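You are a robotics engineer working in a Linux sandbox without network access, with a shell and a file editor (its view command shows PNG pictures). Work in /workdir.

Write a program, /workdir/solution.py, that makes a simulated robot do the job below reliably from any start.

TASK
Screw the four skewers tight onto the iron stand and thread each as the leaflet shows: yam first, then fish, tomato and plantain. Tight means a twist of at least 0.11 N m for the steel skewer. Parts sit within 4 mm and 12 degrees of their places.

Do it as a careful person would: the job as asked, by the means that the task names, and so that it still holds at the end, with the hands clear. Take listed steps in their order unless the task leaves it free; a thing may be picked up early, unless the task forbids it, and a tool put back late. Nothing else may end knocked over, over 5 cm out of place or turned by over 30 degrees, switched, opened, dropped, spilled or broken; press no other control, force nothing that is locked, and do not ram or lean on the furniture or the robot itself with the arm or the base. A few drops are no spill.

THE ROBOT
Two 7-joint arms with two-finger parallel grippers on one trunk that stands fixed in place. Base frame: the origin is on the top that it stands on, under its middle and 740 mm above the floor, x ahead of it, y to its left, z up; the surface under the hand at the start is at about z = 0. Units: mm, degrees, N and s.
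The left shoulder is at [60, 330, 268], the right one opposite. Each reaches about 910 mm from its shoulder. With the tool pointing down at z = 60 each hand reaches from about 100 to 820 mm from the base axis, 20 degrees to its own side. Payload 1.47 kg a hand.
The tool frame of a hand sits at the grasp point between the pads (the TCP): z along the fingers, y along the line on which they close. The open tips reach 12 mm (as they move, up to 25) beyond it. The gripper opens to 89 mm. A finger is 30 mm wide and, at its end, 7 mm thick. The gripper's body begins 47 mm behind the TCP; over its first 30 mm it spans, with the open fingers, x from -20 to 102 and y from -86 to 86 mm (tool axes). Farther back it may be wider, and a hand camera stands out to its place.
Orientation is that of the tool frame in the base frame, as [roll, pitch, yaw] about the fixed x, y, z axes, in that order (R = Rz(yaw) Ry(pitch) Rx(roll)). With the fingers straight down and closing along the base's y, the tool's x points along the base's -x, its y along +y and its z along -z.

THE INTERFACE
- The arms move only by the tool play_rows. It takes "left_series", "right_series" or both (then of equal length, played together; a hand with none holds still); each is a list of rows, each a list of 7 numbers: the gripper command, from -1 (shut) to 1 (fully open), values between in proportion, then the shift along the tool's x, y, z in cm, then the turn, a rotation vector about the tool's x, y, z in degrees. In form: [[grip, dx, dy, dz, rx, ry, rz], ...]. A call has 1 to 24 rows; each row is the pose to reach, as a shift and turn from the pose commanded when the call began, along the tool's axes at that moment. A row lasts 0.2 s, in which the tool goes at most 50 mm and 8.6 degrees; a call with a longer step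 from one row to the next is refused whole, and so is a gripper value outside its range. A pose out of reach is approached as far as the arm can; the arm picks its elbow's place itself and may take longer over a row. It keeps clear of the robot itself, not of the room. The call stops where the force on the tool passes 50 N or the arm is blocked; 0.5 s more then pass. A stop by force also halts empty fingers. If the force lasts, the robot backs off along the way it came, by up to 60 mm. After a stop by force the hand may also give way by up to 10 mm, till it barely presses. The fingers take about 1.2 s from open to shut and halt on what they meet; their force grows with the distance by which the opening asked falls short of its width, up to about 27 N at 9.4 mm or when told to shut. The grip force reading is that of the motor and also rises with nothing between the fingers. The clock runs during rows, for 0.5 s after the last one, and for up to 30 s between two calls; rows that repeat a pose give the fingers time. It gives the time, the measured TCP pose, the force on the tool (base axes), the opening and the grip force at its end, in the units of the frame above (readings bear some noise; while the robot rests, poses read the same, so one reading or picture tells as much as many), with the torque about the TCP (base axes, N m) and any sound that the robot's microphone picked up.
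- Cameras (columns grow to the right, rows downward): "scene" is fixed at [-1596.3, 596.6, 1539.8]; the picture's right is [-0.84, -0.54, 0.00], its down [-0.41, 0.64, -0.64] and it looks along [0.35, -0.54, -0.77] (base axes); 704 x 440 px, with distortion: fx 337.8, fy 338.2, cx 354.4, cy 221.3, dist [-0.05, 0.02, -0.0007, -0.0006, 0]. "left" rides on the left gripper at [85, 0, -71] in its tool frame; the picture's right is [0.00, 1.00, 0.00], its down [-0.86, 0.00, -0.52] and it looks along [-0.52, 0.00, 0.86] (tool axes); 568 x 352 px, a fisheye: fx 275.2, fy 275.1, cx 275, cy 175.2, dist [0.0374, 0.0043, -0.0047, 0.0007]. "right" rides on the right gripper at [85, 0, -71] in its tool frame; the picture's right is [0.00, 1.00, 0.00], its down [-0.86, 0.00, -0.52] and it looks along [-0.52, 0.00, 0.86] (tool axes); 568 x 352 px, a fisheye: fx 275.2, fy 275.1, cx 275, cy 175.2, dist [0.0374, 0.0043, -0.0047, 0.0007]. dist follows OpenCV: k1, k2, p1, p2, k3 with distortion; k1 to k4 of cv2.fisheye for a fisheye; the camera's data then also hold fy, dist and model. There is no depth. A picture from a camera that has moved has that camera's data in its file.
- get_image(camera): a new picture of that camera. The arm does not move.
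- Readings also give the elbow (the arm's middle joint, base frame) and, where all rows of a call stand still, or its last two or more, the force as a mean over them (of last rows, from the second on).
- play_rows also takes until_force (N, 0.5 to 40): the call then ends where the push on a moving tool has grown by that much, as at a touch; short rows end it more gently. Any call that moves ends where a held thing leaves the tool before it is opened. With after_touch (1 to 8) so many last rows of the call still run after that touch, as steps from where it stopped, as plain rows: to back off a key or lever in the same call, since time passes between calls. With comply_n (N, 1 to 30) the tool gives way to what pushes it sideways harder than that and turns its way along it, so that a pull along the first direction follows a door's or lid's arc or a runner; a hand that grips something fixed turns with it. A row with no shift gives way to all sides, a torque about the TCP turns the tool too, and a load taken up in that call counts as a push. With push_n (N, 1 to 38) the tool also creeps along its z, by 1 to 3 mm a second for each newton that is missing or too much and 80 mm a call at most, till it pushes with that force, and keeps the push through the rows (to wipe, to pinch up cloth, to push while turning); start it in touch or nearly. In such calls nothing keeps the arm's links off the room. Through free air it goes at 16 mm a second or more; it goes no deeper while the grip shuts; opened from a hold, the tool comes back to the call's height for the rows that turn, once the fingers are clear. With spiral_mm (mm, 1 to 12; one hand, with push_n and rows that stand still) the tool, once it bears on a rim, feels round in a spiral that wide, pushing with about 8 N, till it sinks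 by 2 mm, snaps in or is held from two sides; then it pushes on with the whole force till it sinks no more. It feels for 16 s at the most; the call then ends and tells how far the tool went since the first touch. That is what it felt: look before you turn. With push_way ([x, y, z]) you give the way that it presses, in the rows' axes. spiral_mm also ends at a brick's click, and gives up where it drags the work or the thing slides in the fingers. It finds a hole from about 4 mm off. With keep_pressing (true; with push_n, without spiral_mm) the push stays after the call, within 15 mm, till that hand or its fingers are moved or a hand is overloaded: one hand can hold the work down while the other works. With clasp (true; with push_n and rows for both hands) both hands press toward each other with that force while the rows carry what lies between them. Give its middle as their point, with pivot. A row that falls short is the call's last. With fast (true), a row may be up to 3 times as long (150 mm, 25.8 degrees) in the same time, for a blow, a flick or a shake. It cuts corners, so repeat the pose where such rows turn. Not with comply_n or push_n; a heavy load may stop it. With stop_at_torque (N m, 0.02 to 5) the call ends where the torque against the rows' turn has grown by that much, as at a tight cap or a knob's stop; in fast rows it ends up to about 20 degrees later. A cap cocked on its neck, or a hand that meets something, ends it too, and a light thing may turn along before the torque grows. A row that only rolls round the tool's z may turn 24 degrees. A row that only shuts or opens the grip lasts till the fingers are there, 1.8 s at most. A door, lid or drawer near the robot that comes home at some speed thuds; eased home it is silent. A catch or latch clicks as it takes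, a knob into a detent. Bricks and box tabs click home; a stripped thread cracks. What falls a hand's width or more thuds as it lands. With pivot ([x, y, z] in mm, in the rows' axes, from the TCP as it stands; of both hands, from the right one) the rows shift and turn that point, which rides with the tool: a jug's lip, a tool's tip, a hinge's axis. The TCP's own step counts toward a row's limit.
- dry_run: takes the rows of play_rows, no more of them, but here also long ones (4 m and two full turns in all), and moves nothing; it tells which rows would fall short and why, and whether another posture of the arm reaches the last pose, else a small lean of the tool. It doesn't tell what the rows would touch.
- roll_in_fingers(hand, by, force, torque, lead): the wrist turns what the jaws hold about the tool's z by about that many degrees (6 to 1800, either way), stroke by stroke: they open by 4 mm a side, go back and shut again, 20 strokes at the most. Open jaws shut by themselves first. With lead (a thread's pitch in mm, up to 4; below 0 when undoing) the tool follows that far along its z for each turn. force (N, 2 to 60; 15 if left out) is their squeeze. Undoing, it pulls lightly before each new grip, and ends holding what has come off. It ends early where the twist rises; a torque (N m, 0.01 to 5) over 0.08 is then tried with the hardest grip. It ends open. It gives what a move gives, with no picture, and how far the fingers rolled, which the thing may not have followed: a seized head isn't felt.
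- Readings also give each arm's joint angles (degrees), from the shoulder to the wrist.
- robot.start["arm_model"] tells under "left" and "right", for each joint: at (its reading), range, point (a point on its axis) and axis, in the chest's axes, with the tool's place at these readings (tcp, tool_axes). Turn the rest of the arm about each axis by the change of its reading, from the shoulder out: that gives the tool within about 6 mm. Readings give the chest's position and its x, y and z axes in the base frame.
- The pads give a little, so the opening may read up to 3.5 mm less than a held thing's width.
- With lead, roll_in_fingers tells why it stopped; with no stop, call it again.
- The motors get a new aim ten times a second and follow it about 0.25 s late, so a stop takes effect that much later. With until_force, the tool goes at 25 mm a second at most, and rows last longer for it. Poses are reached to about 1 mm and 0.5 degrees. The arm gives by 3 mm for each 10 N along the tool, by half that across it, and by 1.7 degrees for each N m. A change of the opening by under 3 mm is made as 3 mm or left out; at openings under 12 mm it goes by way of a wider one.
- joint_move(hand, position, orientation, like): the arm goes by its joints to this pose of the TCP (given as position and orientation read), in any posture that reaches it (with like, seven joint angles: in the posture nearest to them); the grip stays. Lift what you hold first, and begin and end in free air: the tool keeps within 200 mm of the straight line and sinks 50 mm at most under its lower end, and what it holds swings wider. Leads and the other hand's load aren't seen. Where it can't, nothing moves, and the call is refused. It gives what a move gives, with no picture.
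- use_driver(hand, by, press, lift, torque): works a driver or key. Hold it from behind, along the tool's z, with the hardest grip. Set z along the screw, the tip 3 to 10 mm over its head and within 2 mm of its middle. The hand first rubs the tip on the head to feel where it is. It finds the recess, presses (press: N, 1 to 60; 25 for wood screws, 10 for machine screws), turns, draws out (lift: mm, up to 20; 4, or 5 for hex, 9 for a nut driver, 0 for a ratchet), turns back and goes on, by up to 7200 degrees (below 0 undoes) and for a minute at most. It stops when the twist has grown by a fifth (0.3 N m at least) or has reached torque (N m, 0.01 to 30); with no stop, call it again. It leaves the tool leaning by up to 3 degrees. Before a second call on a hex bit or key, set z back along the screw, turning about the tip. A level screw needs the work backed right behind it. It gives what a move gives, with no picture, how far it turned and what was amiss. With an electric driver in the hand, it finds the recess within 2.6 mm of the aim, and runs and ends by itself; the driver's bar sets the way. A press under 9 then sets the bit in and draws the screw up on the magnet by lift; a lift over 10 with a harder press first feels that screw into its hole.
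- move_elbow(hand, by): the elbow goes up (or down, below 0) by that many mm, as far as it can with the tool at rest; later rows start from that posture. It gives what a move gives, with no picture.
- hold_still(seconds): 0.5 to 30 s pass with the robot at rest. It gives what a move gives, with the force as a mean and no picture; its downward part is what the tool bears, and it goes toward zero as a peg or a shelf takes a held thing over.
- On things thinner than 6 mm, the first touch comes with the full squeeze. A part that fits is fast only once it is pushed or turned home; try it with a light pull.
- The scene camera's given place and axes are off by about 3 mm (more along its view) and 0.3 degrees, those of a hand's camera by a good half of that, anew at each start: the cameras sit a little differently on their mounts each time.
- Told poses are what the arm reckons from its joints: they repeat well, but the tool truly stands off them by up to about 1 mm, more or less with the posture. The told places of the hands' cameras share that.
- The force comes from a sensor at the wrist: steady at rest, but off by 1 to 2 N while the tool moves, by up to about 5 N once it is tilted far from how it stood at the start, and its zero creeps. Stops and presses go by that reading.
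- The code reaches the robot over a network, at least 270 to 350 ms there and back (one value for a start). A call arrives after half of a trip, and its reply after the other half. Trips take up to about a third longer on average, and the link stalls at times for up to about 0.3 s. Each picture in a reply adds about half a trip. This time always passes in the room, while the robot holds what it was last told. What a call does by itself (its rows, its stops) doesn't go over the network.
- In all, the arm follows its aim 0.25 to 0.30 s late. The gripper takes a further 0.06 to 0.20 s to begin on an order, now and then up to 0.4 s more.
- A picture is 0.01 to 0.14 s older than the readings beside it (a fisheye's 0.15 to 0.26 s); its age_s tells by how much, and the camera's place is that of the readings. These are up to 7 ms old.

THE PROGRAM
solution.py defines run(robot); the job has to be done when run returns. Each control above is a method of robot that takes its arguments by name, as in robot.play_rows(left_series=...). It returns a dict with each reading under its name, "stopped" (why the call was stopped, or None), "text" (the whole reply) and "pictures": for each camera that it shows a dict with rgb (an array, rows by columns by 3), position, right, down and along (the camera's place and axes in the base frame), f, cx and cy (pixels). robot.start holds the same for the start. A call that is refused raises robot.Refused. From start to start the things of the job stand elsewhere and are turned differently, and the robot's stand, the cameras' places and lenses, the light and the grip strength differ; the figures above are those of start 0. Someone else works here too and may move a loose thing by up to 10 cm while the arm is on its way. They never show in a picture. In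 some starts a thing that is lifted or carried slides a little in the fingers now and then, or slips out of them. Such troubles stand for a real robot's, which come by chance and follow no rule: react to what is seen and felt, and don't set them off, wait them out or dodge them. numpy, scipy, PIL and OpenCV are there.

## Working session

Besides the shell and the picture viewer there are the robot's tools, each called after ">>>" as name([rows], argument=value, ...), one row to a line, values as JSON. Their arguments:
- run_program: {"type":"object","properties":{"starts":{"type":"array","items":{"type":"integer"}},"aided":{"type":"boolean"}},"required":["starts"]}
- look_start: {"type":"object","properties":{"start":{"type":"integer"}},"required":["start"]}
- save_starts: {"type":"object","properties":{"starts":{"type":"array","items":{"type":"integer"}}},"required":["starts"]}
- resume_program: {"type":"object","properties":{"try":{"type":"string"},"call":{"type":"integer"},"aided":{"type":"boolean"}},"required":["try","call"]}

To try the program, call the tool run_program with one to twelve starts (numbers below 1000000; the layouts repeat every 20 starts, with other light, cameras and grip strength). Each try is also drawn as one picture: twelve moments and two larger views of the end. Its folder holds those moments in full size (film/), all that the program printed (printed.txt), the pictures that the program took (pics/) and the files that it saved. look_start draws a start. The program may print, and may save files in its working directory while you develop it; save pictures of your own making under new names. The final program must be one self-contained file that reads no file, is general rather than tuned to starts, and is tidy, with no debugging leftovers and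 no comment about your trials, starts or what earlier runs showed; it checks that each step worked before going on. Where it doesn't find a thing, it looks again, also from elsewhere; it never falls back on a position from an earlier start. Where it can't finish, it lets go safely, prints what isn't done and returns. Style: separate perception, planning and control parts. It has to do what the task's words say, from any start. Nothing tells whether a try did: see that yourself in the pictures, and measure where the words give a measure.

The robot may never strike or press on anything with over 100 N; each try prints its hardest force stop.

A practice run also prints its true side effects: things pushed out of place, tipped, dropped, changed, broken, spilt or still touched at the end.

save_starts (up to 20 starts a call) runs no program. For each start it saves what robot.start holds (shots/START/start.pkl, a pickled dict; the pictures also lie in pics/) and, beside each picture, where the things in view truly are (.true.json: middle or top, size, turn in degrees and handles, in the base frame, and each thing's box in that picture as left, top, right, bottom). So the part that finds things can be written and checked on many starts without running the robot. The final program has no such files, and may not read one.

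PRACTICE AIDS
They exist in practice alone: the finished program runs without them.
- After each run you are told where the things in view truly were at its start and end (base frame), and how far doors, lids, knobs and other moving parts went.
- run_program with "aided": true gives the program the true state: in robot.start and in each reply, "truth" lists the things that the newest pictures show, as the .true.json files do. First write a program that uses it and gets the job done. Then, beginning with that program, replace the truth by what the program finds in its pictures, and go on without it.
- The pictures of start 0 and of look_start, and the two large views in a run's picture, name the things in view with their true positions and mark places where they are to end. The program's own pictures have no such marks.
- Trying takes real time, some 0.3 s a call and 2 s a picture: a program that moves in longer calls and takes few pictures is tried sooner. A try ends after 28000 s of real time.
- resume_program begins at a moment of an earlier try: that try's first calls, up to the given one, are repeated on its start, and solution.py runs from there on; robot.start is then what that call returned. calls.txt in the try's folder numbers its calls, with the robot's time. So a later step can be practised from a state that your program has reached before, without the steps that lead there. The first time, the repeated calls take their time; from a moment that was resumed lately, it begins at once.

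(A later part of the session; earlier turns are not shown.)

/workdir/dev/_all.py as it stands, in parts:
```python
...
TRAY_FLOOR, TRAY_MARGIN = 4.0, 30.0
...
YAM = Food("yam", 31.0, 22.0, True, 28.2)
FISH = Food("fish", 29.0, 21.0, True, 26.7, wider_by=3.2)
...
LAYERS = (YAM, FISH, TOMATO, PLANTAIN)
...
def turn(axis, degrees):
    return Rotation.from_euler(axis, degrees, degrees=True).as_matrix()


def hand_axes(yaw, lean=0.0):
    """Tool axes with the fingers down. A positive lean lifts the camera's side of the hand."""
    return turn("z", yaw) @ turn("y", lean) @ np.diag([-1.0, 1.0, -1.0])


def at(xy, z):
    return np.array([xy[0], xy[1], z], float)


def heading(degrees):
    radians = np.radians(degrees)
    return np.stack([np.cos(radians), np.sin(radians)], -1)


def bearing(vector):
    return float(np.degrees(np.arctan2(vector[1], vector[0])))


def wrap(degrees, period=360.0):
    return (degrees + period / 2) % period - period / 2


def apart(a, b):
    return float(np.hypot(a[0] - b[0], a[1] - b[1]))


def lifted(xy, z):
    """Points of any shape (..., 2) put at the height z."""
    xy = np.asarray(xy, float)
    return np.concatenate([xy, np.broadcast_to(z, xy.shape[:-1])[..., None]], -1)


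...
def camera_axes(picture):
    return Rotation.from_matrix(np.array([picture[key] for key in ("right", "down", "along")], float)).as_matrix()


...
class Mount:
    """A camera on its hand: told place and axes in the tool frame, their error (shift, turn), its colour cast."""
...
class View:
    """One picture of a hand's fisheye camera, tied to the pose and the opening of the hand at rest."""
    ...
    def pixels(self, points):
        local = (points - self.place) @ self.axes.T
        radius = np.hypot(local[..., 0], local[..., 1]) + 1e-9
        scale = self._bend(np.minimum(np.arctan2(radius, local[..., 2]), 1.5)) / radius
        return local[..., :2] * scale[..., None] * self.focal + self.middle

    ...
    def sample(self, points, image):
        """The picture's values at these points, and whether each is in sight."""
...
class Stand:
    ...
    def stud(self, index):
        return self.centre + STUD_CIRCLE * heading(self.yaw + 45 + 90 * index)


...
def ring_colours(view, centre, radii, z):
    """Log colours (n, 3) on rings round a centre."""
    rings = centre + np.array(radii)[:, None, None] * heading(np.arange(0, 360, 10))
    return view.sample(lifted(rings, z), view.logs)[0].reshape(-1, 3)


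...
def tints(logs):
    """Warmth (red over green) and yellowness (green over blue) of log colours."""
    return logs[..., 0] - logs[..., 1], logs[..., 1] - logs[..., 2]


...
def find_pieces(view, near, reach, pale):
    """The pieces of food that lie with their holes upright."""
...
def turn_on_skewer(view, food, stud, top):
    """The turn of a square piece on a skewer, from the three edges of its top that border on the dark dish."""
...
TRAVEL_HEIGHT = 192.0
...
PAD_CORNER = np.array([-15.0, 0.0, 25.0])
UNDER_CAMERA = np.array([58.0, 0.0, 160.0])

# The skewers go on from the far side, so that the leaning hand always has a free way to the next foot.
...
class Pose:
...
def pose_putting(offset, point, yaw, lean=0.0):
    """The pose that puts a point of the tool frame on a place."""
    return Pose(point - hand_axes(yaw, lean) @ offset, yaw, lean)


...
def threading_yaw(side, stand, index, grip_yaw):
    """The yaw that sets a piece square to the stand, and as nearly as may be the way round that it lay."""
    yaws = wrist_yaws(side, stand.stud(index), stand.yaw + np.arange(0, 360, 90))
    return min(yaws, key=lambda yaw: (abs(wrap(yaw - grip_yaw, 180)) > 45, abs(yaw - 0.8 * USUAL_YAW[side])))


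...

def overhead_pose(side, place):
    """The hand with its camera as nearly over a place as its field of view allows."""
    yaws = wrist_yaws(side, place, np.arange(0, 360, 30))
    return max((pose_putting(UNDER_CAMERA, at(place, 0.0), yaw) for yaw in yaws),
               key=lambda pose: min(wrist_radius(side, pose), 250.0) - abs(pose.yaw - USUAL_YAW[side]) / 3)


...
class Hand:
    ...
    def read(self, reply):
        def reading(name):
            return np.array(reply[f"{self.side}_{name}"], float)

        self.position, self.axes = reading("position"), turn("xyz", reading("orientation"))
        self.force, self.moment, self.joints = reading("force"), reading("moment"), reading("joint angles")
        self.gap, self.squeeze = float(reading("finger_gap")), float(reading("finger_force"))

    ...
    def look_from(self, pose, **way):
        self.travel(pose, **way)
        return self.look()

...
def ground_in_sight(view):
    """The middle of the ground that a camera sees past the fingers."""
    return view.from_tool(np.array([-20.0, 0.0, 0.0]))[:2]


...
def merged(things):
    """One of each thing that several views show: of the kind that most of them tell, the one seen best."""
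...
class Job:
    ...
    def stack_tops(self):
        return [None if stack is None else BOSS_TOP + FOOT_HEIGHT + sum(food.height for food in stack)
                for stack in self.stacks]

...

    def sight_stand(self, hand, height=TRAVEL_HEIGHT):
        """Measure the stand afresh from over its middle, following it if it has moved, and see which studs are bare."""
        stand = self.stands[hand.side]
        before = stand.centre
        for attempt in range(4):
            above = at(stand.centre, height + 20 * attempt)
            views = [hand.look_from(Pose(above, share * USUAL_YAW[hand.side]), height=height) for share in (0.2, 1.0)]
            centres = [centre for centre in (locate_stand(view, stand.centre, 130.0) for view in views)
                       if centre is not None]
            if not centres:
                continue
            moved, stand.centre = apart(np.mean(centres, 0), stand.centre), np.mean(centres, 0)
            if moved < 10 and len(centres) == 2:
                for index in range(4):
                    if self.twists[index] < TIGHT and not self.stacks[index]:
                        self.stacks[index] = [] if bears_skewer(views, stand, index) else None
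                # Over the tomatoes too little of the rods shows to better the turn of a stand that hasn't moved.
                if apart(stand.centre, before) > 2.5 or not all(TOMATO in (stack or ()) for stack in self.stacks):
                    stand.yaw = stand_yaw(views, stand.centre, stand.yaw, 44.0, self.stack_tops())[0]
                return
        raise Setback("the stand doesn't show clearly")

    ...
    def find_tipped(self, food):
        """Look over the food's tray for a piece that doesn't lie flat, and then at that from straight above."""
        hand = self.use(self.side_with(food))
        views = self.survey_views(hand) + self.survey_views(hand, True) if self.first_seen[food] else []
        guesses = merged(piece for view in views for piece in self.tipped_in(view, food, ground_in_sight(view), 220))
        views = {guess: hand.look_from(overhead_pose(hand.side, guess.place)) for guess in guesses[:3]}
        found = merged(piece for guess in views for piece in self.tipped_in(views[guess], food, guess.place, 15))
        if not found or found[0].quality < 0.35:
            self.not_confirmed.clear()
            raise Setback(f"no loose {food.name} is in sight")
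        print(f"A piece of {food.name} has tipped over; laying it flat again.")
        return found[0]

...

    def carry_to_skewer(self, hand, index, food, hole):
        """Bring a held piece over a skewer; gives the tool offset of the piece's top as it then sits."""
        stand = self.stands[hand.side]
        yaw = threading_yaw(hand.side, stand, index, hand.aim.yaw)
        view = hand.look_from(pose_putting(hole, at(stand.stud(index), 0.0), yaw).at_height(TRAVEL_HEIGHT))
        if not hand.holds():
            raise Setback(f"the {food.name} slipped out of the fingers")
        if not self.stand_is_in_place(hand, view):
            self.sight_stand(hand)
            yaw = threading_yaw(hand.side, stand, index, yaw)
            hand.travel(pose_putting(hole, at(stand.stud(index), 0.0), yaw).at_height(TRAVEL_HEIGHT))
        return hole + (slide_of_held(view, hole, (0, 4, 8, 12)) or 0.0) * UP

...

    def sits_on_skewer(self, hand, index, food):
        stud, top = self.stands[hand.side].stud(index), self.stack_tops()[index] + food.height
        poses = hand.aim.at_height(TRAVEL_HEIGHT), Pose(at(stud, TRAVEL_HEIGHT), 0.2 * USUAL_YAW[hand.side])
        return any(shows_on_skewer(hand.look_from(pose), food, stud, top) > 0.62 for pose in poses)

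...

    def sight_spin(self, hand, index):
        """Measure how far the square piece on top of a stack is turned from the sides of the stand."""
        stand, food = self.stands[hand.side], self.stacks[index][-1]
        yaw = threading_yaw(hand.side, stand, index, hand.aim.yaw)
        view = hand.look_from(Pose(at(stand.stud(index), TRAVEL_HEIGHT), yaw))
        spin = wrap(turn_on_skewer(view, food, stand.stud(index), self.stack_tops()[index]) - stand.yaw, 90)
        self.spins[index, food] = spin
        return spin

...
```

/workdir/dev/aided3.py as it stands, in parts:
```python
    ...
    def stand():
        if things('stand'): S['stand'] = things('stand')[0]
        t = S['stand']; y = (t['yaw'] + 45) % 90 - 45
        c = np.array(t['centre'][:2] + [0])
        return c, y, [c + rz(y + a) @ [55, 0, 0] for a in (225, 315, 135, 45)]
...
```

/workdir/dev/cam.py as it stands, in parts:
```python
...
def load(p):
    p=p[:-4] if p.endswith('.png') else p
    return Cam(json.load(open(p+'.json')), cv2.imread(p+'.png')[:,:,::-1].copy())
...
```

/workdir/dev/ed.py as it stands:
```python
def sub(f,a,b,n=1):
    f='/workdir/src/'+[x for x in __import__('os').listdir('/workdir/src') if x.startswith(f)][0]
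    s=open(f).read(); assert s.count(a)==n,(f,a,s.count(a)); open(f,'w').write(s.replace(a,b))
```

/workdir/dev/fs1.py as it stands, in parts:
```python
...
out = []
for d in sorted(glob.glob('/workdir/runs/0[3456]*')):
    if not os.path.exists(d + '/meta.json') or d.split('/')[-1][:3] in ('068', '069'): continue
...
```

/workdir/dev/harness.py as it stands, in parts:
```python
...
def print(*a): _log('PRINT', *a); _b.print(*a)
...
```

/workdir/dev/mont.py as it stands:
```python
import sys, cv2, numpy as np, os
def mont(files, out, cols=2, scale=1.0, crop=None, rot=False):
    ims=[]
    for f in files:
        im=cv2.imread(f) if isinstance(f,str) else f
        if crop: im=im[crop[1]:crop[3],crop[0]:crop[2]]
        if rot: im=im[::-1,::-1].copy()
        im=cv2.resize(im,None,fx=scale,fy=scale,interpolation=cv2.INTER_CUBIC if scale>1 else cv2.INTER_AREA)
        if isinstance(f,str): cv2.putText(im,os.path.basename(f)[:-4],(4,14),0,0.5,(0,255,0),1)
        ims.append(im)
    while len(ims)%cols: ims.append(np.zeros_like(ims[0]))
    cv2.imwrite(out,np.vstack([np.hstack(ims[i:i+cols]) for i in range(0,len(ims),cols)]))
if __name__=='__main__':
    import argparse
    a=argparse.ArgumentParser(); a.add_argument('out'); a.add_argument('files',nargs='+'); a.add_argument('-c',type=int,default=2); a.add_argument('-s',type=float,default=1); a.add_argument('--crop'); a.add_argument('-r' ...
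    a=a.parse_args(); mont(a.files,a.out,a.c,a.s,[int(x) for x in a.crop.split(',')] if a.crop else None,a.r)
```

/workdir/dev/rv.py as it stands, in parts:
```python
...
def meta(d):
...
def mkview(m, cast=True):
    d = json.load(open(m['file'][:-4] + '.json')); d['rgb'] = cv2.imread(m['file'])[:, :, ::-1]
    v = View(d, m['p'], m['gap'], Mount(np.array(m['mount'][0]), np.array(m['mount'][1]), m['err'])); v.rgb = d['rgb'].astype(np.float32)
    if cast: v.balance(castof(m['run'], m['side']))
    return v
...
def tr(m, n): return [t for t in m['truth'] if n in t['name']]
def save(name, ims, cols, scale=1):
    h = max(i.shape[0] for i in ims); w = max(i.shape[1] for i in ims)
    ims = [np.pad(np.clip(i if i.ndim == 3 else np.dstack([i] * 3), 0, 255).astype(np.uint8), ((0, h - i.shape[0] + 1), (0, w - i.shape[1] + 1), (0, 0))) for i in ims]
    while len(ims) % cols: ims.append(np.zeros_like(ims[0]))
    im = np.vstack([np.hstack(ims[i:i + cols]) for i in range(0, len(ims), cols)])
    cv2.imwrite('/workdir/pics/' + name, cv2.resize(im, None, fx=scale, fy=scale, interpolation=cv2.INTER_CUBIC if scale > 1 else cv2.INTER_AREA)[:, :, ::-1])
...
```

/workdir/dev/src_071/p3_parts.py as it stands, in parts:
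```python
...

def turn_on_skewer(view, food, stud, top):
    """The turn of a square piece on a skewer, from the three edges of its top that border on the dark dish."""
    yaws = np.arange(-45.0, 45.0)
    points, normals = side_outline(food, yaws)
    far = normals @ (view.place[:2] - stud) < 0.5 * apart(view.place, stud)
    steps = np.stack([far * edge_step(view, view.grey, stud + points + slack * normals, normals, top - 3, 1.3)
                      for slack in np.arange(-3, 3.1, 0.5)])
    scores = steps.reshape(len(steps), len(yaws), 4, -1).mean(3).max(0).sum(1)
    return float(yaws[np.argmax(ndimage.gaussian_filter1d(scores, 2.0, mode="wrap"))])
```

```bash
cd /workdir/dev; cat > fs2.py <<'EOF'
from rv import *
import pickle
D = pickle.load(open('fs.pkl', 'rb'))
F = [o for o in D if o['name'] == 'fis' and abs(wrap(o['m']['p'][2] - 192)) < 5]
def flat(o, z, yaw, r=24, step=0.33):
    v = mkview(o['m']); g = np.arange(-r, r, step)
    P = np.stack(np.meshgrid(-g, -g, indexing='ij'), -1) @ turn('z', yaw)[:2, :2].T + o['c'][:2]
    return v.sample(lifted(P, z), v.rgb)[0]
F.sort(key=lambda o: -abs(wrap(o['yaw'] - o['syaw'], 90)))
ims = []
for o in F[:40:2] + F[100::22][:12]:
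    im = np.ascontiguousarray(flat(o, 75, o['yaw'])); im *= 200 / np.percentile(im, 95)
    v = mkview(o['m'])
    e = wrap(turn_on_skewer(v, FISH, o['m']['p'][:2], 75) - o['syaw'], 90)
    cv2.putText(im, '%.0f est %.0f' % (wrap(o['yaw'] - o['syaw'], 90), e), (2, 12), 0, 0.4, (0, 255, 0), 1); ims.append(im)
save('a.png', ims, 8)
EOF
python3 fs2.py
```

```text
(no output)
```

View /workdir/pics/a.png

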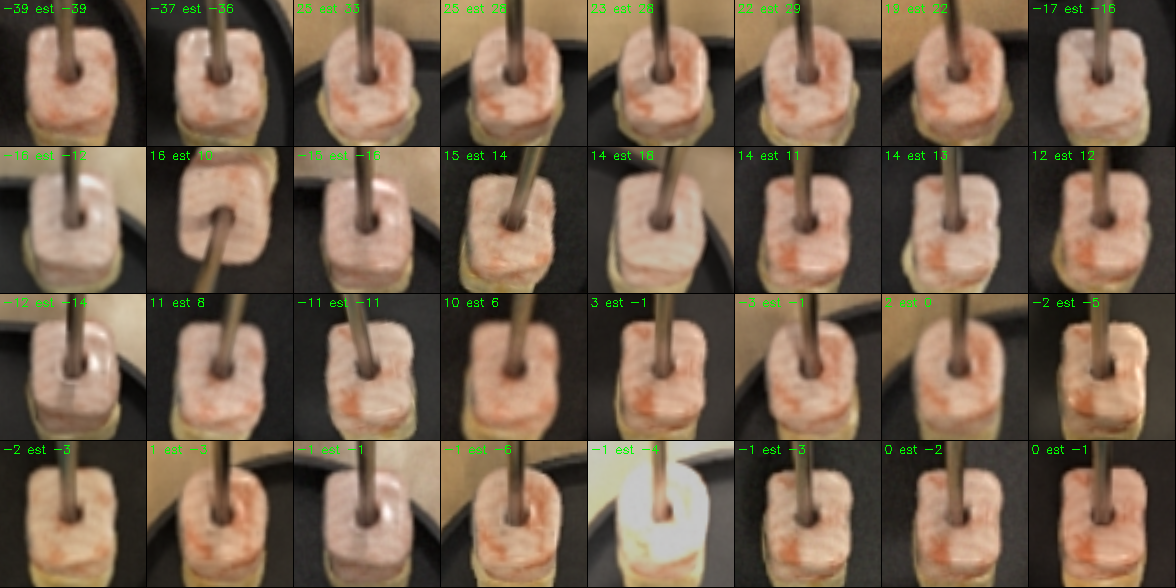

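```bash
cd /workdir/dev; cat > fs3.py <<'EOF'
from rv import *
import pickle
D = pickle.load(open('fs.pkl', 'rb'))
for n, food, top in (('yam', YAM, 54), ('fis', FISH, 75)):
    E = []
    for o in D:
        if o['name'] != n or abs(o['m']['p'][2] - 192) > 5: continue
        v = mkview(o['m']); t = wrap(o['yaw'] - o['syaw'], 90)
        E.append((t, wrap(turn_on_skewer(v, food, o['m']['p'][:2], top) - o['syaw'], 90)))
    E = np.array(E); e = wrap(E[:, 1] - E[:, 0], 90)
    print(n, len(e), 'mean %.1f sd %.1f' % (e.mean(), e.std()), np.percentile(e, [0, 1, 5, 50, 95, 99, 100]))
    for th in (4, 5, 6, 7): print('  th', th, 'trigger %.2f' % np.mean(abs(E[:, 1]) > th), 'worst missed %.1f' % abs(E[abs(E[:, 1]) <= th, 0]).max())
d = json.load(open('/workdir/runs/071_start603/pics/476_right.json')); d['rgb'] = cv2.imread('/workdir/runs/071_start603/pics/476_right.png')[:, :, ::-1]
m = [o['m'] for o in D if o['m']['side'] == 'right'][0]; mt = Mount(np.array(m['mount'][0]), np.array(m['mount'][1]))
R = camera_axes(d).T @ mt.axes; tcp = np.array(d['position']) - R @ mt.place; print(tcp)
v = View(d, tcp, 38, mt)
for dx in (-2, 0, 2): print([wrap(turn_on_skewer(v, FISH, tcp[:2] + (dx, dy), 75) + 91, 90) for dy in (-2, 0, 2)])
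EOF
python3 fs3.py
```

```text
yam 396 mean 0.6 sd 2.2 [-3. -2. -1.  0.  3.  3. 33.]
  th 4 trigger 0.38 worst missed 4.0
  th 5 trigger 0.34 worst missed 7.0
  th 6 trigger 0.30 worst missed 8.0
  th 7 trigger 0.24 worst missed 9.0
fis 389 mean -0.6 sd 3.8 [-24.    -7.12  -4.    -1.     3.     9.2   28.  ]
  th 4 trigger 0.28 worst missed 6.0
  th 5 trigger 0.20 worst missed 8.0
  th 6 trigger 0.15 worst missed 10.0
  th 7 trigger 0.14 worst missed 12.0
[ 338.37 -162.33  191.55]
[21.0, 7.0, 11.0]
[23.0, 5.0, 7.0]
[19.0, 6.0, 7.0]
```

```bash
cd /workdir; for r in 600 609; do echo $r; python3 - <<EOF
import glob,json,os
d=glob.glob('/workdir/runs/071_start$r')[0]
F=sorted(glob.glob(d+'/pics/*_[lr]*.json'),key=lambda f:int(os.path.basename(f).split('_')[0]))
print(' '.join('%s(%d,%d,%d)'%(os.path.basename(f)[:5],*json.load(open(f))['position']) for f in F if 330<int(os.path.basename(f).split('_')[0])<560))
EOF
done
```

```text
600
340_l(164,-179,263) 343_l(245,-238,263) 346_l(211,-56,166) 351_l(210,-55,102) 354_l(220,-280,263) 360_l(219,-279,263) 362_l(219,-279,263) 366_l(207,1,166) 382_r(327,-305,310) 384_r(327,-185,309) 386_r(328,-25,309) 391_l(328,75,311) 393_l(328,-54,311) 396_l(225,-56,166) 401_l(225,-55,102) 404_l(297,-271,263) 411_l(297,-271,263) 413_l(297,-271,263) 416_l(206,59,167) 421_l(211,60,103) 424_l(211,-203,263) 430_l(211,-203,263) 432_l(211,-203,263) 436_l(305,208,150) 448_l(205,60,166) 454_l(205,59,103) 458_l(289,-196,263) 465_l(289,-196,263) 467_l(289,-194,263) 471_r(164,-127,261) 473_r(245,-68,261) 475_r(194,-34,261) 487_r(194,-34,261) 489_r(164,-127,261) 491_r(246,-68,260) 494_r(374,-227,165) 500_r(361,-227,101) 503_r(202,-112,261) 510_r(202,-112,261) 512_r(202,-111,261) 515_r(307,-227,165) 521_r(312,-226,101) 524_r(280,-104,261) 530_r(280,-104,261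) 532_r(280,-104,261) 535_r(355,-312,148) 548_r(311,-227,165) 555_r(315,-225,101) 558_r(194,-33,262)
609
356_l(166,-120,263) 358_l(246,-179,263) 362_l(208,-6,167) 367_l(206,-8,102) 370_l(221,-221,264) 376_l(221,-221,263) 378_l(221,-221,263) 381_l(208,51,167) 387_l(207,50,102) 390_l(299,-211,263) 397_l(300,-211,264) 399_l(300,-211,264) 402_l(213,-21,167) 419_r(329,-306,309) 421_r(328,-186,308) 423_r(328,-26,309) 426_l(329,73,311) 428_l(329,-55,311) 432_l(306,206,149) 443_l(211,50,166) 448_l(211,50,103) 451_l(212,-144,263) 458_l(212,-144,263) 460_l(212,-144,263) 463_l(313,260,139) 479_r(328,-306,309) 481_r(328,-186,309) 484_r(328,-26,308) 487_l(328,74,311) 489_l(328,-55,311) 492_l(207,77,166) 497_l(212,77,103) 500_l(289,-135,263) 506_l(290,-134,263) 508_l(290,-134,263) 513_r(165,-68,260) 515_r(246,-10,260) 518_r(370,-178,164) 525_r(362,-178,100) 528_r(200,-53,260) 536_r(200,-52,260) 539_r(201,-53,260) 542_r(303,-179,164) 548_r(312,-178,100) 551_r(279,-45,260) 556_r(279,-45,174)
```

```bash
cd /workdir; P=runs/071_start609/pics; python3 dev/mont.py pics/a.png $P/402_left.png $P/426_left.png $P/463_left.png $P/487_left.png -c 2; sed -n '400,418p;461,478p' runs/071_start609/calls.txt | tr '\n' ';'
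```

```text
400 751.0 s play_rows;401 751.3 s get_image;402 753.2 s play_rows;403 757.3 s play_rows;404 758.8 s play_rows;405 760.0 s play_rows;406 762.0 s play_rows;407 762.3 s get_image;408 763.9 s play_rows;409 764.2 s get_image;410 767.5 s play_rows;411 769.3 s play_rows;412 769.6 s get_image;413 771.3 s play_rows;414 772.8 s play_rows;415 775.0 s play_rows;416 776.4 s play_rows;417 777.8 s play_rows;418 779.1 s play_rows;461 851.5 s play_rows;462 851.8 s get_image;463 854.2 s play_rows;464 856.1 s play_rows;465 856.4 s get_image;466 858.0 s play_rows;467 859.5 s play_rows;468 861.7 s play_rows;469 863.2 s play_rows;470 864.7 s play_rows;471 866.0 s play_rows;472 866.4 s get_image;473 868.4 s play_rows;474 870.8 s play_rows;475 871.1 s get_image;476 872.9 s play_rows;477 874.3 s play_rows;478 875.7 s play_rows;
```

View /workdir/pics/a.png

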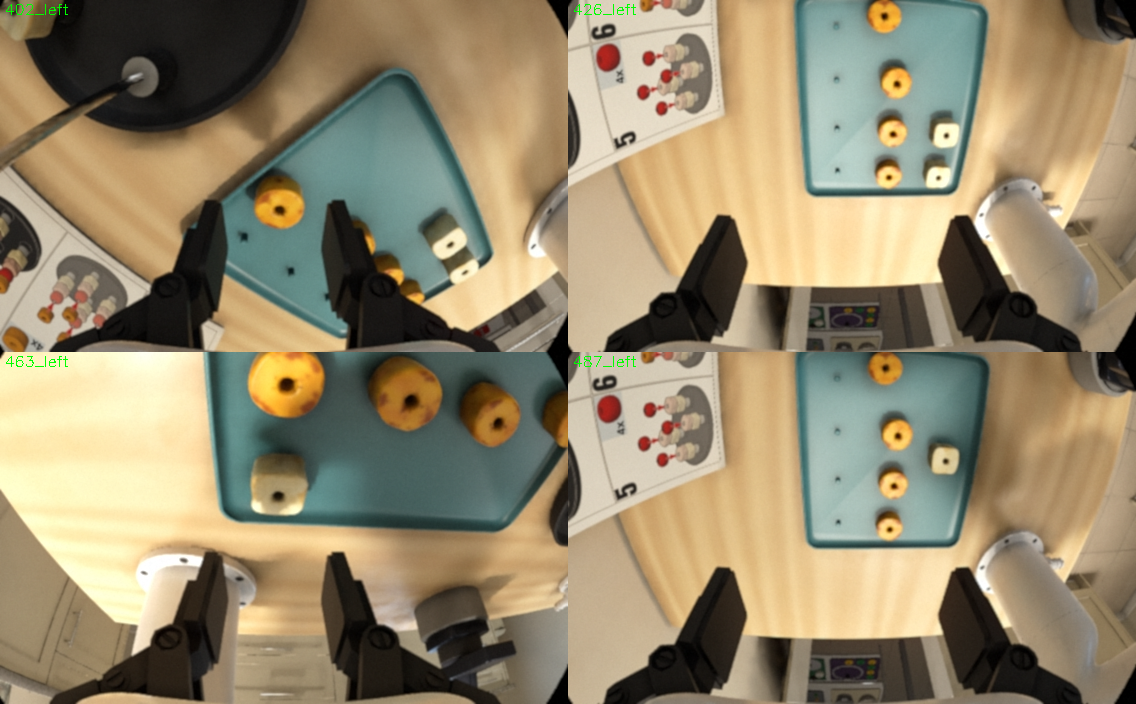

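```bash
cd /workdir/dev; cat > pv.py <<'EOF'
"""views of plain runs (no harness)"""
from rv import *
import pickle
_M = {}
def _mount(side):
    if side not in _M:
        m = [k for k in meta('070*') if k['side'] == side][0]; _M[side] = (np.array(m['mount'][0]), np.array(m['mount'][1]))
    return Mount(*_M[side])
def files(run): return sorted(glob.glob(glob.glob('/workdir/runs/' + run)[-1] + '/pics/*_[lr]*.png'), key=lambda f: int(os.path.basename(f).split('_')[0]))
def pview(f, gap=45):
    d = json.load(open(f[:-4] + '.json')); d['rgb'] = cv2.imread(f)[:, :, ::-1]; mt = _mount(f.split('_')[-1][:-4])
    R = camera_axes(d).T @ mt.axes; v = View(d, np.array(d['position']) - R @ mt.place, gap, mt); v.rgb = d['rgb'].astype(np.float32)
    up = R @ hand_axes(0.0); v.yaw = wrap(bearing(up[:2, 1]) - 90); v.lean = bearing([up[2, 2], -up[2, 0]])
    return v
if __name__ == '__main__':
    for f in files(sys.argv[1]):
        n = int(os.path.basename(f).split('_')[0])
        if int(sys.argv[2]) <= n <= int(sys.argv[3]):
            v = pview(f); print(os.path.basename(f), v.tcp.round(), round(v.yaw), round(v.lean), [(p.food.name, p.place.round().tolist(), round(p.quality, 2)) for p in merged(find_pieces(v, v.tcp[:2], 200, YAM))] if len(sys.argv) > 4 else '')
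EOF
python3 pv.py 071_start609 362 500 1; grep -n get_image ../runs/071_start609/calls.txt | awk -F: '$1>330 && $1<480{printf "%s ", $2}' | cut -c1-1500
```

```text
362_left.png [209.  79.  96.] 90 0 [('plantain', [288.0, 64.0], 1.96), ('yam', [208.0, 75.0], 1.92), ('yam', [208.0, 134.0], 1.83), ('yam', [208.0, 192.0], 1.76)]
367_left.png [207.  78.  32.] 90 0 [('plantain', [288.0, 64.0], 1.95), ('yam', [207.0, 76.0], 1.9)]
370_left.png [ 212. -136.  193.] 97 0 []
376_left.png [ 212. -136.  192.] 97 0 []
378_left.png [ 212. -136.  192.] 97 0 []
381_left.png [209. 137.  96.] 90 0 [('plantain', [288.0, 63.0], 1.98), ('plantain', [272.0, 134.0], 1.96), ('yam', [208.0, 133.0], 1.84), ('yam', [208.0, 191.0], 1.82), ('yam', [208.0, 249.0], 1.76)]
387_left.png [208. 137.  31.] 90 0 [('plantain', [288.0, 64.0], 1.98), ('plantain', [272.0, 134.0], 1.96), ('yam', [207.0, 134.0], 1.87)]
390_left.png [ 290. -127.  192.] 97 0 [('yam', [202.0, -129.0], 1.64)]
397_left.png [ 290. -127.  193.] 97 0 [('plantain', [289.0, 65.0], 1.65), ('yam', [202.0, -129.0], 1.62)]
399_left.png [ 290. -127.  192.] 97 0 [('plantain', [289.0, 65.0], 1.67), ('yam', [202.0, -129.0], 1.62)]
402_left.png [272.  42.  95.] 48 0 [('plantain', [287.0, 64.0], 1.96), ('yam', [207.0, 191.0], 1.7), ('yam', [271.0, 38.0], 1.53)]
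419_right.png [ 329. -393.  239.] -90 0 [('tomato', [311.0, -329.0], 1.99), ('tomato', [194.0, -329.0], 1.99), ('tomato', [253.0, -329.0], 1.98), ('tomato', [368.0, -329.0], 1.97)]
421_right.png [ 329. -273.  238.] -90 0 [('tomato', [252.0, -330.0], 1.96), ('tomato', [369.0, -329.0], 1.96), ('tomato', [310.0, -330.0], 1.96), ('tomato', [194.0, -330.0], 1.95), ('yam', [369.0, -263.0], 1.63), ('yam', [194.0, -263.0], 1.62), ('yam', [311.0, -263.0], 1.61), ('yam', [252.0, -263.0], 1.6)]
423_right.png [ 328. -112.  238.] -90 0 [('yam', [196.0, -149.0], 1.75)]
426_left.png [330. 160. 240.] 90 0 [('plantain', [271.0, 135.0], 1.81), ('plantain', [287.0, 65.0], 1.76), ('plantain', [272.0, 251.0], 1.75), ('plantain', [272.0, 193.0], 1.74), ('yam', [208.0, 192.0], 1.69), ('yam', [208.0, 251.0], 1.59)]
428_left.png [329.  30. 240.] 90 0 [('plantain', [287.0, 65.0], 1.79), ('plantain', [272.0, 135.0], 1.71)]
432_left.png [208. 197.  98.] -174 -12 [('plantain', [272.0, 137.0], 1.95), ('plantain', [272.0, 195.0], 1.93), ('yam', [208.0, 253.0], 1.91), ('plantain', [288.0, 67.0], 1.9), ('yam', [208.0, 195.0], 1.87), ('plantain', [272.0, 253.0], 1.76)]
443_left.png [208. 136.  95.] 93 0 [('plantain', [287.0, 64.0], 1.98), ('plantain', [271.0, 135.0], 1.95), ('yam', [207.0, 133.0], 1.79), ('yam', [207.0, 251.0], 1.66)]
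448_left.png [207. 136.  32.] 93 0 [('plantain', [287.0, 65.0], 1.98), ('plantain', [271.0, 136.0], 1.97), ('yam', [207.0, 133.0], 1.88)]
451_left.png [203. -59. 193.] 97 0 [('yam', [215.0, -134.0], 1.54)]
458_left.png [203. -59. 192.] 97 0 [('yam', [215.0, -134.0], 1.59)]
460_left.png [203. -59. 192.] 97 0 [('yam', [215.0, -134.0], 1.6)]
463_left.png [210. 255.  99.] -177 -18 [('plantain', [272.0, 195.0], 1.96), ('plantain', [272.0, 137.0], 1.93), ('yam', [208.0, 253.0], 1.9), ('plantain', [272.0, 253.0], 1.68)]
479_right.png [ 328. -392.  239.] -90 0 [('tomato', [310.0, -329.0], 1.99), ('tomato', [252.0, -329.0], 1.99), ('tomato', [194.0, -329.0], 1.99), ('tomato', [368.0, -329.0], 1.98)]
481_right.png [ 328. -272.  238.] -90 0 [('tomato', [369.0, -329.0], 1.96), ('tomato', [311.0, -329.0], 1.96), ('tomato', [252.0, -330.0], 1.96), ('tomato', [194.0, -330.0], 1.96), ('yam', [194.0, -263.0], 1.63), ('yam', [369.0, -263.0], 1.61), ('yam', [310.0, -263.0], 1.6), ('yam', [252.0, -263.0], 1.6)]
484_right.png [ 328. -112.  238.] -90 0 [('yam', [283.0, -140.0], 1.76), ('yam', [196.0, -149.0], 1.73), ('yam', [187.0, -62.0], 1.57)]
487_left.png [329. 160. 240.] 90 0 [('yam', [214.0, 160.0], 1.85), ('plantain', [271.0, 135.0], 1.81), ('plantain', [287.0, 65.0], 1.77), ('plantain', [271.0, 251.0], 1.76), ('plantain', [271.0, 193.0], 1.75)]
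489_left.png [329.  30. 240.] 90 0 [('plantain', [287.0, 65.0], 1.79), ('plantain', [271.0, 135.0], 1.72), ('yam', [190.0, -61.0], 1.71), ('yam', [215.0, 160.0], 1.34)]
492_left.png [213. 164.  95.] 87 0 [('plantain', [271.0, 135.0], 1.97), ('yam', [214.0, 160.0], 1.76), ('plantain', [286.0, 64.0], 1.68)]
497_left.png [214. 163.  32.] 90 0 [('plantain', [271.0, 135.0], 1.97), ('yam', [214.0, 160.0], 1.92)]
500_left.png [280. -50. 192.] 97 0 [('yam', [289.0, -124.0], 1.61), ('yam', [204.0, -138.0], 1.55), ('yam', [193.0, -52.0], 1.55)]
331 637.8 s get_image 334 642.7 s get_image 339 649.6 s get_image 342 654.8 s get_image 349 667.2 s get_image 351 669.1 s get_image 354 673.8 s get_image 370 698.0 s get_image 372 700.6 s get_image 374 703.4 s get_image 377 710.5 s get_image 379 713.0 s get_image 382 719.1 s get_image 393 739.7 s get_image 398 746.6 s get_image 401 751.3 s get_image 407 762.3 s get_image 409 764.2 s get_image 412 769.6 s get_image 428 794.8 s get_image 430 797.5 s get_image 432 800.2 s get_image 435 807.0 s get_image 437 809.5 s get_image 440 814.0 s get_image 445 821.1 s get_image 448 826.0 s get_image 454 836.9 s get_image 456 838.8 s get_image 460 848.0 s get_image 462 851.8 s get_image 465 856.4 s get_image 472 866.4 s get_image 475 871.1 s get_image 
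```

```bash
cd /workdir/dev; cat > /tmp/q.py <<'EOF'
from pv import *
ims=[]
for f in files('071_start609'):
    n = int(os.path.basename(f).split('_')[0])
    if n > 402 or 'left' not in f: continue
    v = pview(f)
    P = [p for p in find_pieces(v, np.array([271., 38.]), 12, YAM)]
    if P or n in (362, 381):
        print(os.path.basename(f), v.tcp.round(), [(p.food.name, p.place.round().tolist(), round(p.quality, 2)) for p in P])
        im = v.rgb.copy(); c = v.pixels(at((271, 38), 26.)).astype(int)
        cv2.circle(im, tuple(c.tolist()), 25, (255, 0, 255), 1)
        im = np.pad(im, ((80, 80), (80, 80), (0, 0)))
        ims.append(im[c[1]:c[1] + 160, c[0]:c[0] + 160])
save('a.png', ims, 4, 2)
EOF
PYTHONPATH=. python3 /tmp/q.py
```

```text
Traceback (most recent call last):
  File "/tmp/q.py", line 1, in <module>
    from pv import *
  File "/workdir/dev/pv.py", line 2, in <module>
    from rv import *
  File "/workdir/dev/rv.py", line 2, in <module>
    import sys, os, glob, json, numpy as np, cv2, functools
ModuleNotFoundError: No module named 'cv2'
```

View /workdir/pics/a.png

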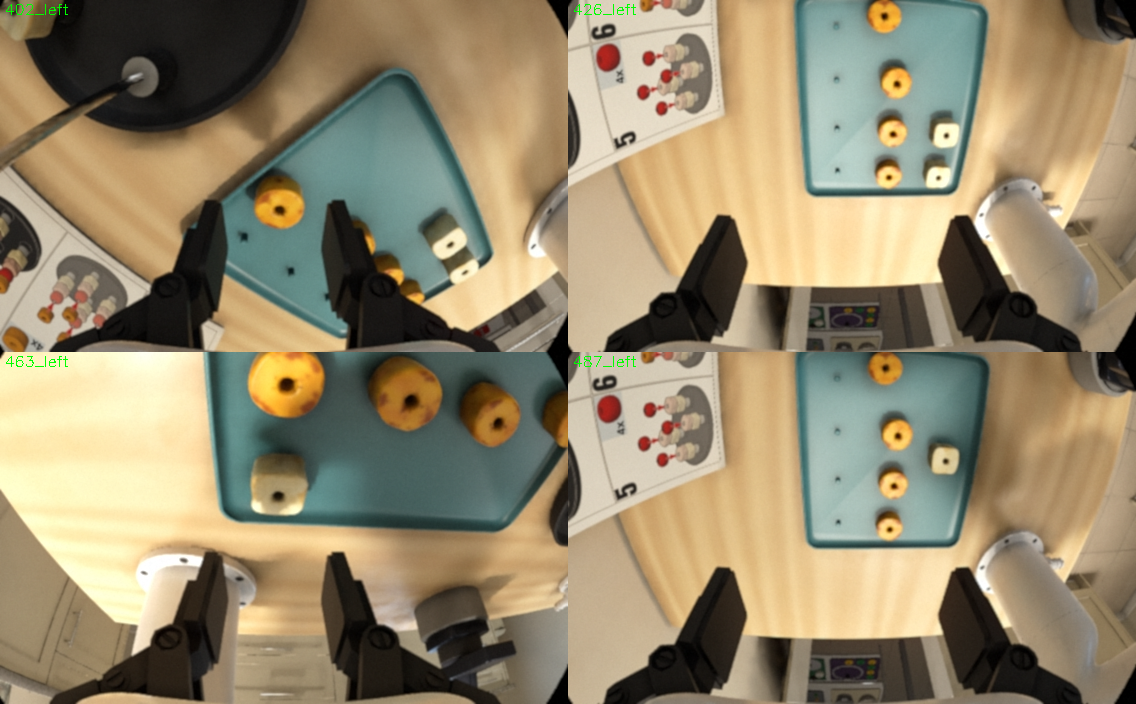

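```bash
cd /workdir/dev; cp /tmp/q.py q.py; python3 q.py
```

```text
362_left.png [209.  79.  96.] []
381_left.png [209. 137.  96.] []
402_left.png [272.  42.  95.] [('yam', [271.0, 38.0], 1.53)]
```

View /workdir/pics/a.png

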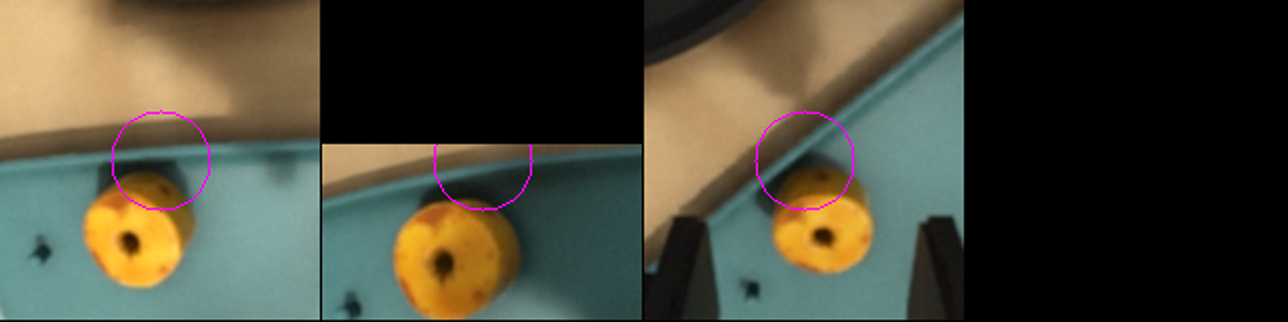

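```bash
cd /workdir/dev; python3 pv.py 071_start607 350 700 | awk '{printf "%s ", $0; if(NR%3==0) print ""}' | sed 's/\.png//g; s/\. */ /g' | cut -c1-200; cat t45.py
```

```text
363_left [ 267 -184 193 ] 18 0  365_left [ 267 -182 192 ] 90 0  368_left [337 153 175 ] 90 0  
375_left [336 153 96 ] 90 0  378_left [ 315 -153 181 ] 90 0  444_left [ 267 -183 192 ] 18 0  
446_left [ 268 -182 192 ] 90 0  449_left [209 37 95 ] 90 0  455_left [208 36 31 ] 90 0  
459_left [ 221 -210 192 ] 76 0  463_left [ 220 -211 147 ] 76 0  469_left [ 220 -211 192 ] 76 0  
471_left [ 221 -211 192 ] 76 0  474_left [209 95 95 ] 90 0  480_left [208 93 31 ] 93 0  
483_left [ 296 -230 191 ] 76 0  490_left [ 295 -230 192 ] 76 0  492_left [ 296 -229 191 ] 76 0  
495_left [209 153 95 ] 87 0  501_left [208 152 32 ] 87 0  504_left [ 239 -135 192 ] 76 0  
510_left [ 239 -135 192 ] 76 0  512_left [ 239 -135 192 ] 76 0  516_left [209 -23 95 ] 3 0  
522_left [208 -23 31 ] 0 0  525_left [ 315 -154 192 ] -14 0  533_left [ 314 -156 191 ] -14 0  
535_left [ 314 -154 191 ] -14 0  539_right [ 266 -184 191 ] -18 0  541_right [ 266 -185 192 ] -90 0  
544_right [ 237 -137 191 ] -104 0  555_right [ 237 -136 191 ] -104 0  557_right [ 267 -183 191 ] -18 0  
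559_right [ 266 -184 191 ] -90 0  562_right [ 369 -362 95 ] -90 0  570_right [ 328 -392 240 ] -90 0  
573_right [ 328 -271 239 ] -90 0  575_right [ 328 -111 239 ] -90 0  578_left [331 161 240 ] 90 0  
580_left [331 30 240 ] 90 0  584_right [ 357 -390 95 ] -84 0  590_right [ 357 -389 31 ] -87 0  
593_right [ 219 -213 191 ] -104 0  600_right [ 220 -212 191 ] -104 0  602_right [ 220 -212 191 ] -104 0  
606_right [ 311 -361 95 ] -90 0  613_right [ 312 -359 31 ] -93 0  616_right [ 294 -230 192 ] -103 0  
624_right [ 296 -229 191 ] -104 0  626_right [ 295 -230 191 ] -104 0  629_right [ 256 -359 97 ] 177 -12  
643_right [ 311 -360 95 ] -93 0  649_right [ 310 -361 30 ] -96 0  652_right [ 237 -137 191 ] -104 0  
659_right [ 238 -136 191 ] -104 0  661_right [ 238 -136 191 ] -104 0  664_right [ 201 -358 98 ] -177 -24  
677_right [ 310 -360 95 ] -90 0  684_right [ 311 -360 30 ] -93 0  687_right [ 313 -155 191 ] -104 0  
694_right [ 314 -155 191 ] -104 0  696_right [ 314 -155 191 ] -104 0  698_right [ 266 -184 191 ] -18 0  
700_right [ 266 -183 191 ] -90 0  
"""regression of find_pieces over logged views"""
from rv import *
import pickle, multiprocessing as mp, collections
def job(d):
    out=[]
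    M=meta(d)
    ms=[m for m in M if m['tag']=='survey_views'][:13]+[m for m in M if m['tag']=='confirm'][4::2]
    for m in ms:
        v=mkview(m); near,reach=(ground_in_sight(v),220) if m['tag']=='survey_views' else (m['p'][:2],90)
        st=tr(m,'stand')
        if not st: continue
        sc=st[0]['centre']
        P=[p for p in find_pieces(v,near,reach,YAM if m['side']=='left' else FISH) if apart(p.place,sc)>97 and (p.place[1]>sc[1])==(m['side']=='left')]
        T=[(f,t) for t in m['truth'] for f in LAYERS if f.name in t['name']]
        for p in P:
            f,t=min(T,key=lambda ft:apart(ft[1]['centre'],p.place),default=(None,None))
            if t is None or apart(t['centre'],p.place)>10:
                res='unlisted'
            else: res='ok' if f is p.food else 'wrong '+f.name
            out.append((os.path.basename(d),m['n'],m['tag'],p.food.name,res,p.place.round(),round(p.quality,2),wrap(p.yaw-t['yaw'],90) if res=='ok' else 0))
    return out
if __name__=='__main__':
    D={}
    for d in sorted(glob.glob('/workdir/runs/*/meta.json')):
        d=os.path.dirname(d)
        if os.path.exists(d+'/log.txt') and 'first_look' in open(d+'/log.txt').read() and os.path.basename(d)>='019': D[d.split('_start')[1]]=d
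    with mp.Pool(2) as P: R=sum(P.map(job,list(D.values()),1),[])
    pickle.dump(R,open(sys.argv[1],'wb'))
    print(len(D),collections.Counter((r[3],r[4]) for r in R).most_common())
    for r in R:
        if r[4].startswith('wrong'): print(r)
```

```bash
cd /workdir/dev; cat > t55.py <<'EOF'
from rv import *
import pickle, multiprocessing as mp, collections
def even(v, p):
    logs = ring_colours(v, p.place, [6.5, 8.0, 9.5, 11.0], TRAY_FLOOR + p.food.height)
    t = np.stack(tints(logs), -1); return np.percentile(np.linalg.norm(t - np.median(t, 0), axis=1), [60, 75, 85])
def job(d):
    out=[]
    M=meta(d)
    ms=[m for m in M if m['tag']=='survey_views'][:8]+[m for m in M if m['tag']=='confirm'][4::2]
    for m in ms:
        v=mkview(m); near,reach=(ground_in_sight(v),220) if m['tag']=='survey_views' else (m['p'][:2],90)
        st=tr(m,'stand')
        if not st: continue
        sc=st[0]['centre']
        P=[p for p in find_pieces(v,near,reach,YAM if m['side']=='left' else FISH) if apart(p.place,sc)>97 and (p.place[1]>sc[1])==(m['side']=='left')]
        T=[(f,t) for t in m['truth'] for f in LAYERS if f.name in t['name']]
        for p in P:
            f,t=min(T,key=lambda ft:apart(ft[1]['centre'],p.place),default=(None,None))
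            res='unlisted' if t is None or apart(t['centre'],p.place)>10 else 'ok' if f is p.food else 'wrong'
            out.append((os.path.basename(d),m['n'],m['tag'],p.food.name,res,p.place.round(),round(p.quality,2),even(v,p)))
    return out
if __name__=='__main__':
    D=[os.path.dirname(d) for d in sorted(glob.glob('/workdir/runs/*/meta.json')) if '049'<=d.split('/')[-2][:3]<='066']
    with mp.Pool(2) as P: R=sum(P.map(job,D,1),[])
    pickle.dump(R,open('/tmp/ev.pkl','wb'))
    for k in sorted({(r[3],r[4]) for r in R}):
        a=np.array([r[-1] for r in R if (r[3],r[4])==k]); print(k,len(a),np.percentile(a[:,1],[50,90,99,99.9,100]))
    from pv import *
    v=pview('/workdir/runs/071_start609/pics/402_left.png')
    for p in find_pieces(v,np.array([271.,38.]),12,YAM): print('phantom',even(v,p))
    for r in R:
        if r[3] in('yam','fish') and r[-1][1]>0.25: print(r)
EOF
time python3 t55.py 2>&1 | tail -40
```

```text
('fish', 'ok') 846 [0.04 0.09 0.11 0.14 0.14]
('fish', 'unlisted') 1 [0.24 0.24 0.24 0.24 0.24]
('plantain', 'ok') 595 [0.1  0.13 0.24 0.34 0.36]
('plantain', 'unlisted') 162 [0.1  0.13 0.15 0.18 0.19]
('tomato', 'ok') 1009 [0.49 0.62 0.71 0.77 0.8 ]
('yam', 'ok') 559 [0.03 0.04 0.06 0.08 0.08]
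('yam', 'unlisted') 9 [0.08 0.12 0.13 0.13 0.13]
phantom [0.48 0.89 1.06]
real	0m38.610s
user	1m10.869s
sys	0m3.876s
```

```bash
cd /workdir/dev; cat > /tmp/e.py <<'EOF'
import sys; sys.path.insert(0, '/workdir/dev')
from ed import sub
sub('p3', '''        return None, 0.0
    marbling''', '''        return None, 0.0
    if np.percentile(np.hypot(warmths - warmth, yellows - yellowness), 75) > 0.3 + 0.2 * yellowness:
        return None, 0.0  # Several things meet round a shadow here.
    marbling''')
EOF
python3 /tmp/e.py; cat > fs4.py <<'EOF'
from rv import *
import pickle
out = []
for d in sorted(glob.glob('/workdir/runs/0[3456]*')):
    if not os.path.exists(d + '/meta.json') or d.split('/')[-1][:3] in ('068', '069'): continue
    try: M = meta(d)
    except Exception: continue
    for m in M:
        if m.get('tag') not in ('sits_on_skewer', 'sight_spin', 'sight_stand', 'carry_to_skewer') or not m.get('truth') or not tr(m, 'stand'): continue
        cam = m['p'] + m['R'] @ np.array([85, 0, -71.])
        st = tr(m, 'stand')[0]
        for top in m['truth']:
            if top['name'][:3] not in ('fis', 'yam') or abs(top['centre'][2] - {'fis': 65, 'yam': 43}[top['name'][:3]]) > 2: continue
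            if any(apart(t['centre'], top['centre']) < 8 and t['centre'][2] > top['centre'][2] + 5 and 'skewer' not in t['name'] for t in m['truth']): continue
            loc = m['R'].T @ (np.array(top['centre']) - m['p'])
            if apart(cam, top['centre']) < 60 and loc[0] < 72:
                out.append(dict(m=m, name=top['name'][:3], c=np.array(top['centre']), yaw=top['yaw'], syaw=st['yaw'], sc=np.array(st['centre']), off=apart(cam, top['centre']), loc=loc))
pickle.dump(out, open('fo.pkl', 'wb'))
for n in ('yam', 'fis'): print(n, np.histogram([o['off'] for o in out if o['name'] == n], [0, 20, 30, 40, 50, 60])[0])
def flat(o, z, yaw, r=24, step=0.33):
    v = mkview(o['m']); g = np.arange(-r, r, step)
    P = np.stack(np.meshgrid(-g, -g, indexing='ij'), -1) @ turn('z', yaw)[:2, :2].T + o['c'][:2]
    return v.sample(lifted(P, z), v.rgb)[0]
F = sorted([o for o in out if o['name'] == 'fis'], key=lambda o: o['off'])
ims = []
for o in F[:48:2]:
    im = np.ascontiguousarray(flat(o, 75, o['yaw'])); im *= 200 / np.percentile(im, 95)
    cv2.putText(im, '%.0f off %.0f' % (wrap(o['yaw'] - o['syaw'], 90), o['off']), (2, 12), 0, 0.4, (0, 255, 0), 1); ims.append(im)
save('a.png', ims, 8)
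EOF
python3 fs4.py
```

```text
yam [  0   0  37 103 118]
fis [ 0  0 18 69 91]
```

View /workdir/pics/a.png

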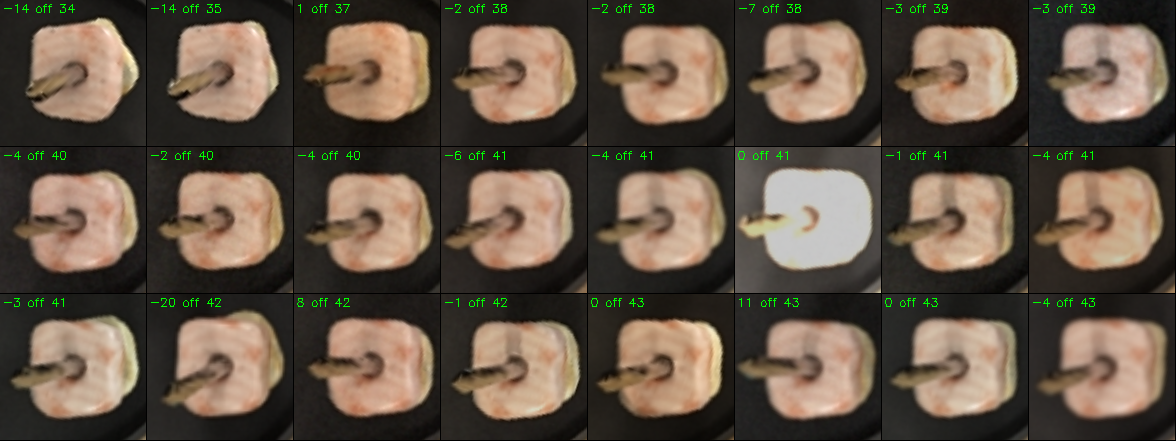

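```bash
cd /workdir/dev; cat > /tmp/e.py <<'EOF'
import sys; sys.path.insert(0, '/workdir/dev')
from ed import sub
s = open('/workdir/src/p3_parts.py').read()
i = s.index('def turn_on_skewer')
s = s[:i] + '''def turn_on_skewer(view, stud, top):
    """The turn of a square piece on a skewer, seen from straight above, from the corners of its outline on the dish."""
    angles, radii = np.arange(0, 360, 3.0), np.arange(9.0, 24.0, 0.25)
    grey, _ = view.sample(lifted(stud + heading(angles)[:, None] * radii[:, None], top - 3), view.grey)
    outline = radii[np.argmin(ndimage.gaussian_filter(grey, (1, 3), order=(0, 1), mode=("wrap", "nearest")), 1)]
    return bearing(-outline @ heading(4 * angles)) / 4


'''
open('/workdir/src/p3_parts.py', 'w').write(s)
sub('p4', '''UNDER_CAMERA = np.array([58.0, 0.0, 160.0])
''', '''OVER_TRAY, OVER_STACK = np.array([58.0, 0.0, 160.0]), np.array([68.0, 0.0, TRAVEL_HEIGHT])
''')
sub('p4', '''def overhead_pose(side, place):
    """The hand with its camera as nearly over a place as its field of view allows."""''', '''def overhead_pose(side, place, offset):
    """The hand with its camera nearly over a place, which then lies at this tool offset."""''')
sub('p4', 'pose_putting(UNDER_CAMERA, at(place, 0.0), yaw)', 'pose_putting(offset, at(place, 0.0), yaw)')
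sub('p6', 'overhead_pose(hand.side, guess.place))', 'overhead_pose(hand.side, guess.place, OVER_TRAY))')
sub('p6', '''        yaw = threading_yaw(hand.side, stand, index, hand.aim.yaw)
        view = hand.look_from(Pose(at(stand.stud(index), TRAVEL_HEIGHT), yaw))
        spin = wrap(turn_on_skewer(view, food, stand.stud(index), self.stack_tops()[index]) - stand.yaw, 90)
''', '''        view = hand.look_from(overhead_pose(hand.side, stand.stud(index), OVER_STACK))
        spin = wrap(turn_on_skewer(view, stand.stud(index), self.stack_tops()[index]) - stand.yaw, 90)
''')
EOF
python3 /tmp/e.py; cd ..; cat > dev/sq2.py <<'EOF'
_tl = Job.thread_layer
def _tl2(job, food):
    if food.square: _tl(job, food)
Job.thread_layer = _tl2
EOF
./build.sh dev/harness.py dev/sq2.py; awk 'length>120' src/*.py; cd dev; cat > fs5.py <<'EOF'
from rv import *
import pickle
D = pickle.load(open('fo.pkl', 'rb'))
for n, top in (('yam', 54), ('fis', 75)):
    e = np.array([wrap(turn_on_skewer(mkview(o['m']), o['c'][:2], top) - o['yaw'], 90) for o in D if o['name'] == n and o['off'] < 45])
    print(n, len(e), e.mean(), e.std(), np.percentile(e, [0, 5, 50, 95, 100]))
EOF
python3 fs5.py
```

```text
1955 solution.py
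yam 97 1.4862547836240387 3.0579100175847636 [-6.48 -3.33  1.47  6.89  9.24]
fis 57 -2.924800448244221 5.240294956331163 [-11.96  -9.35  -3.45   5.08  24.88]
```

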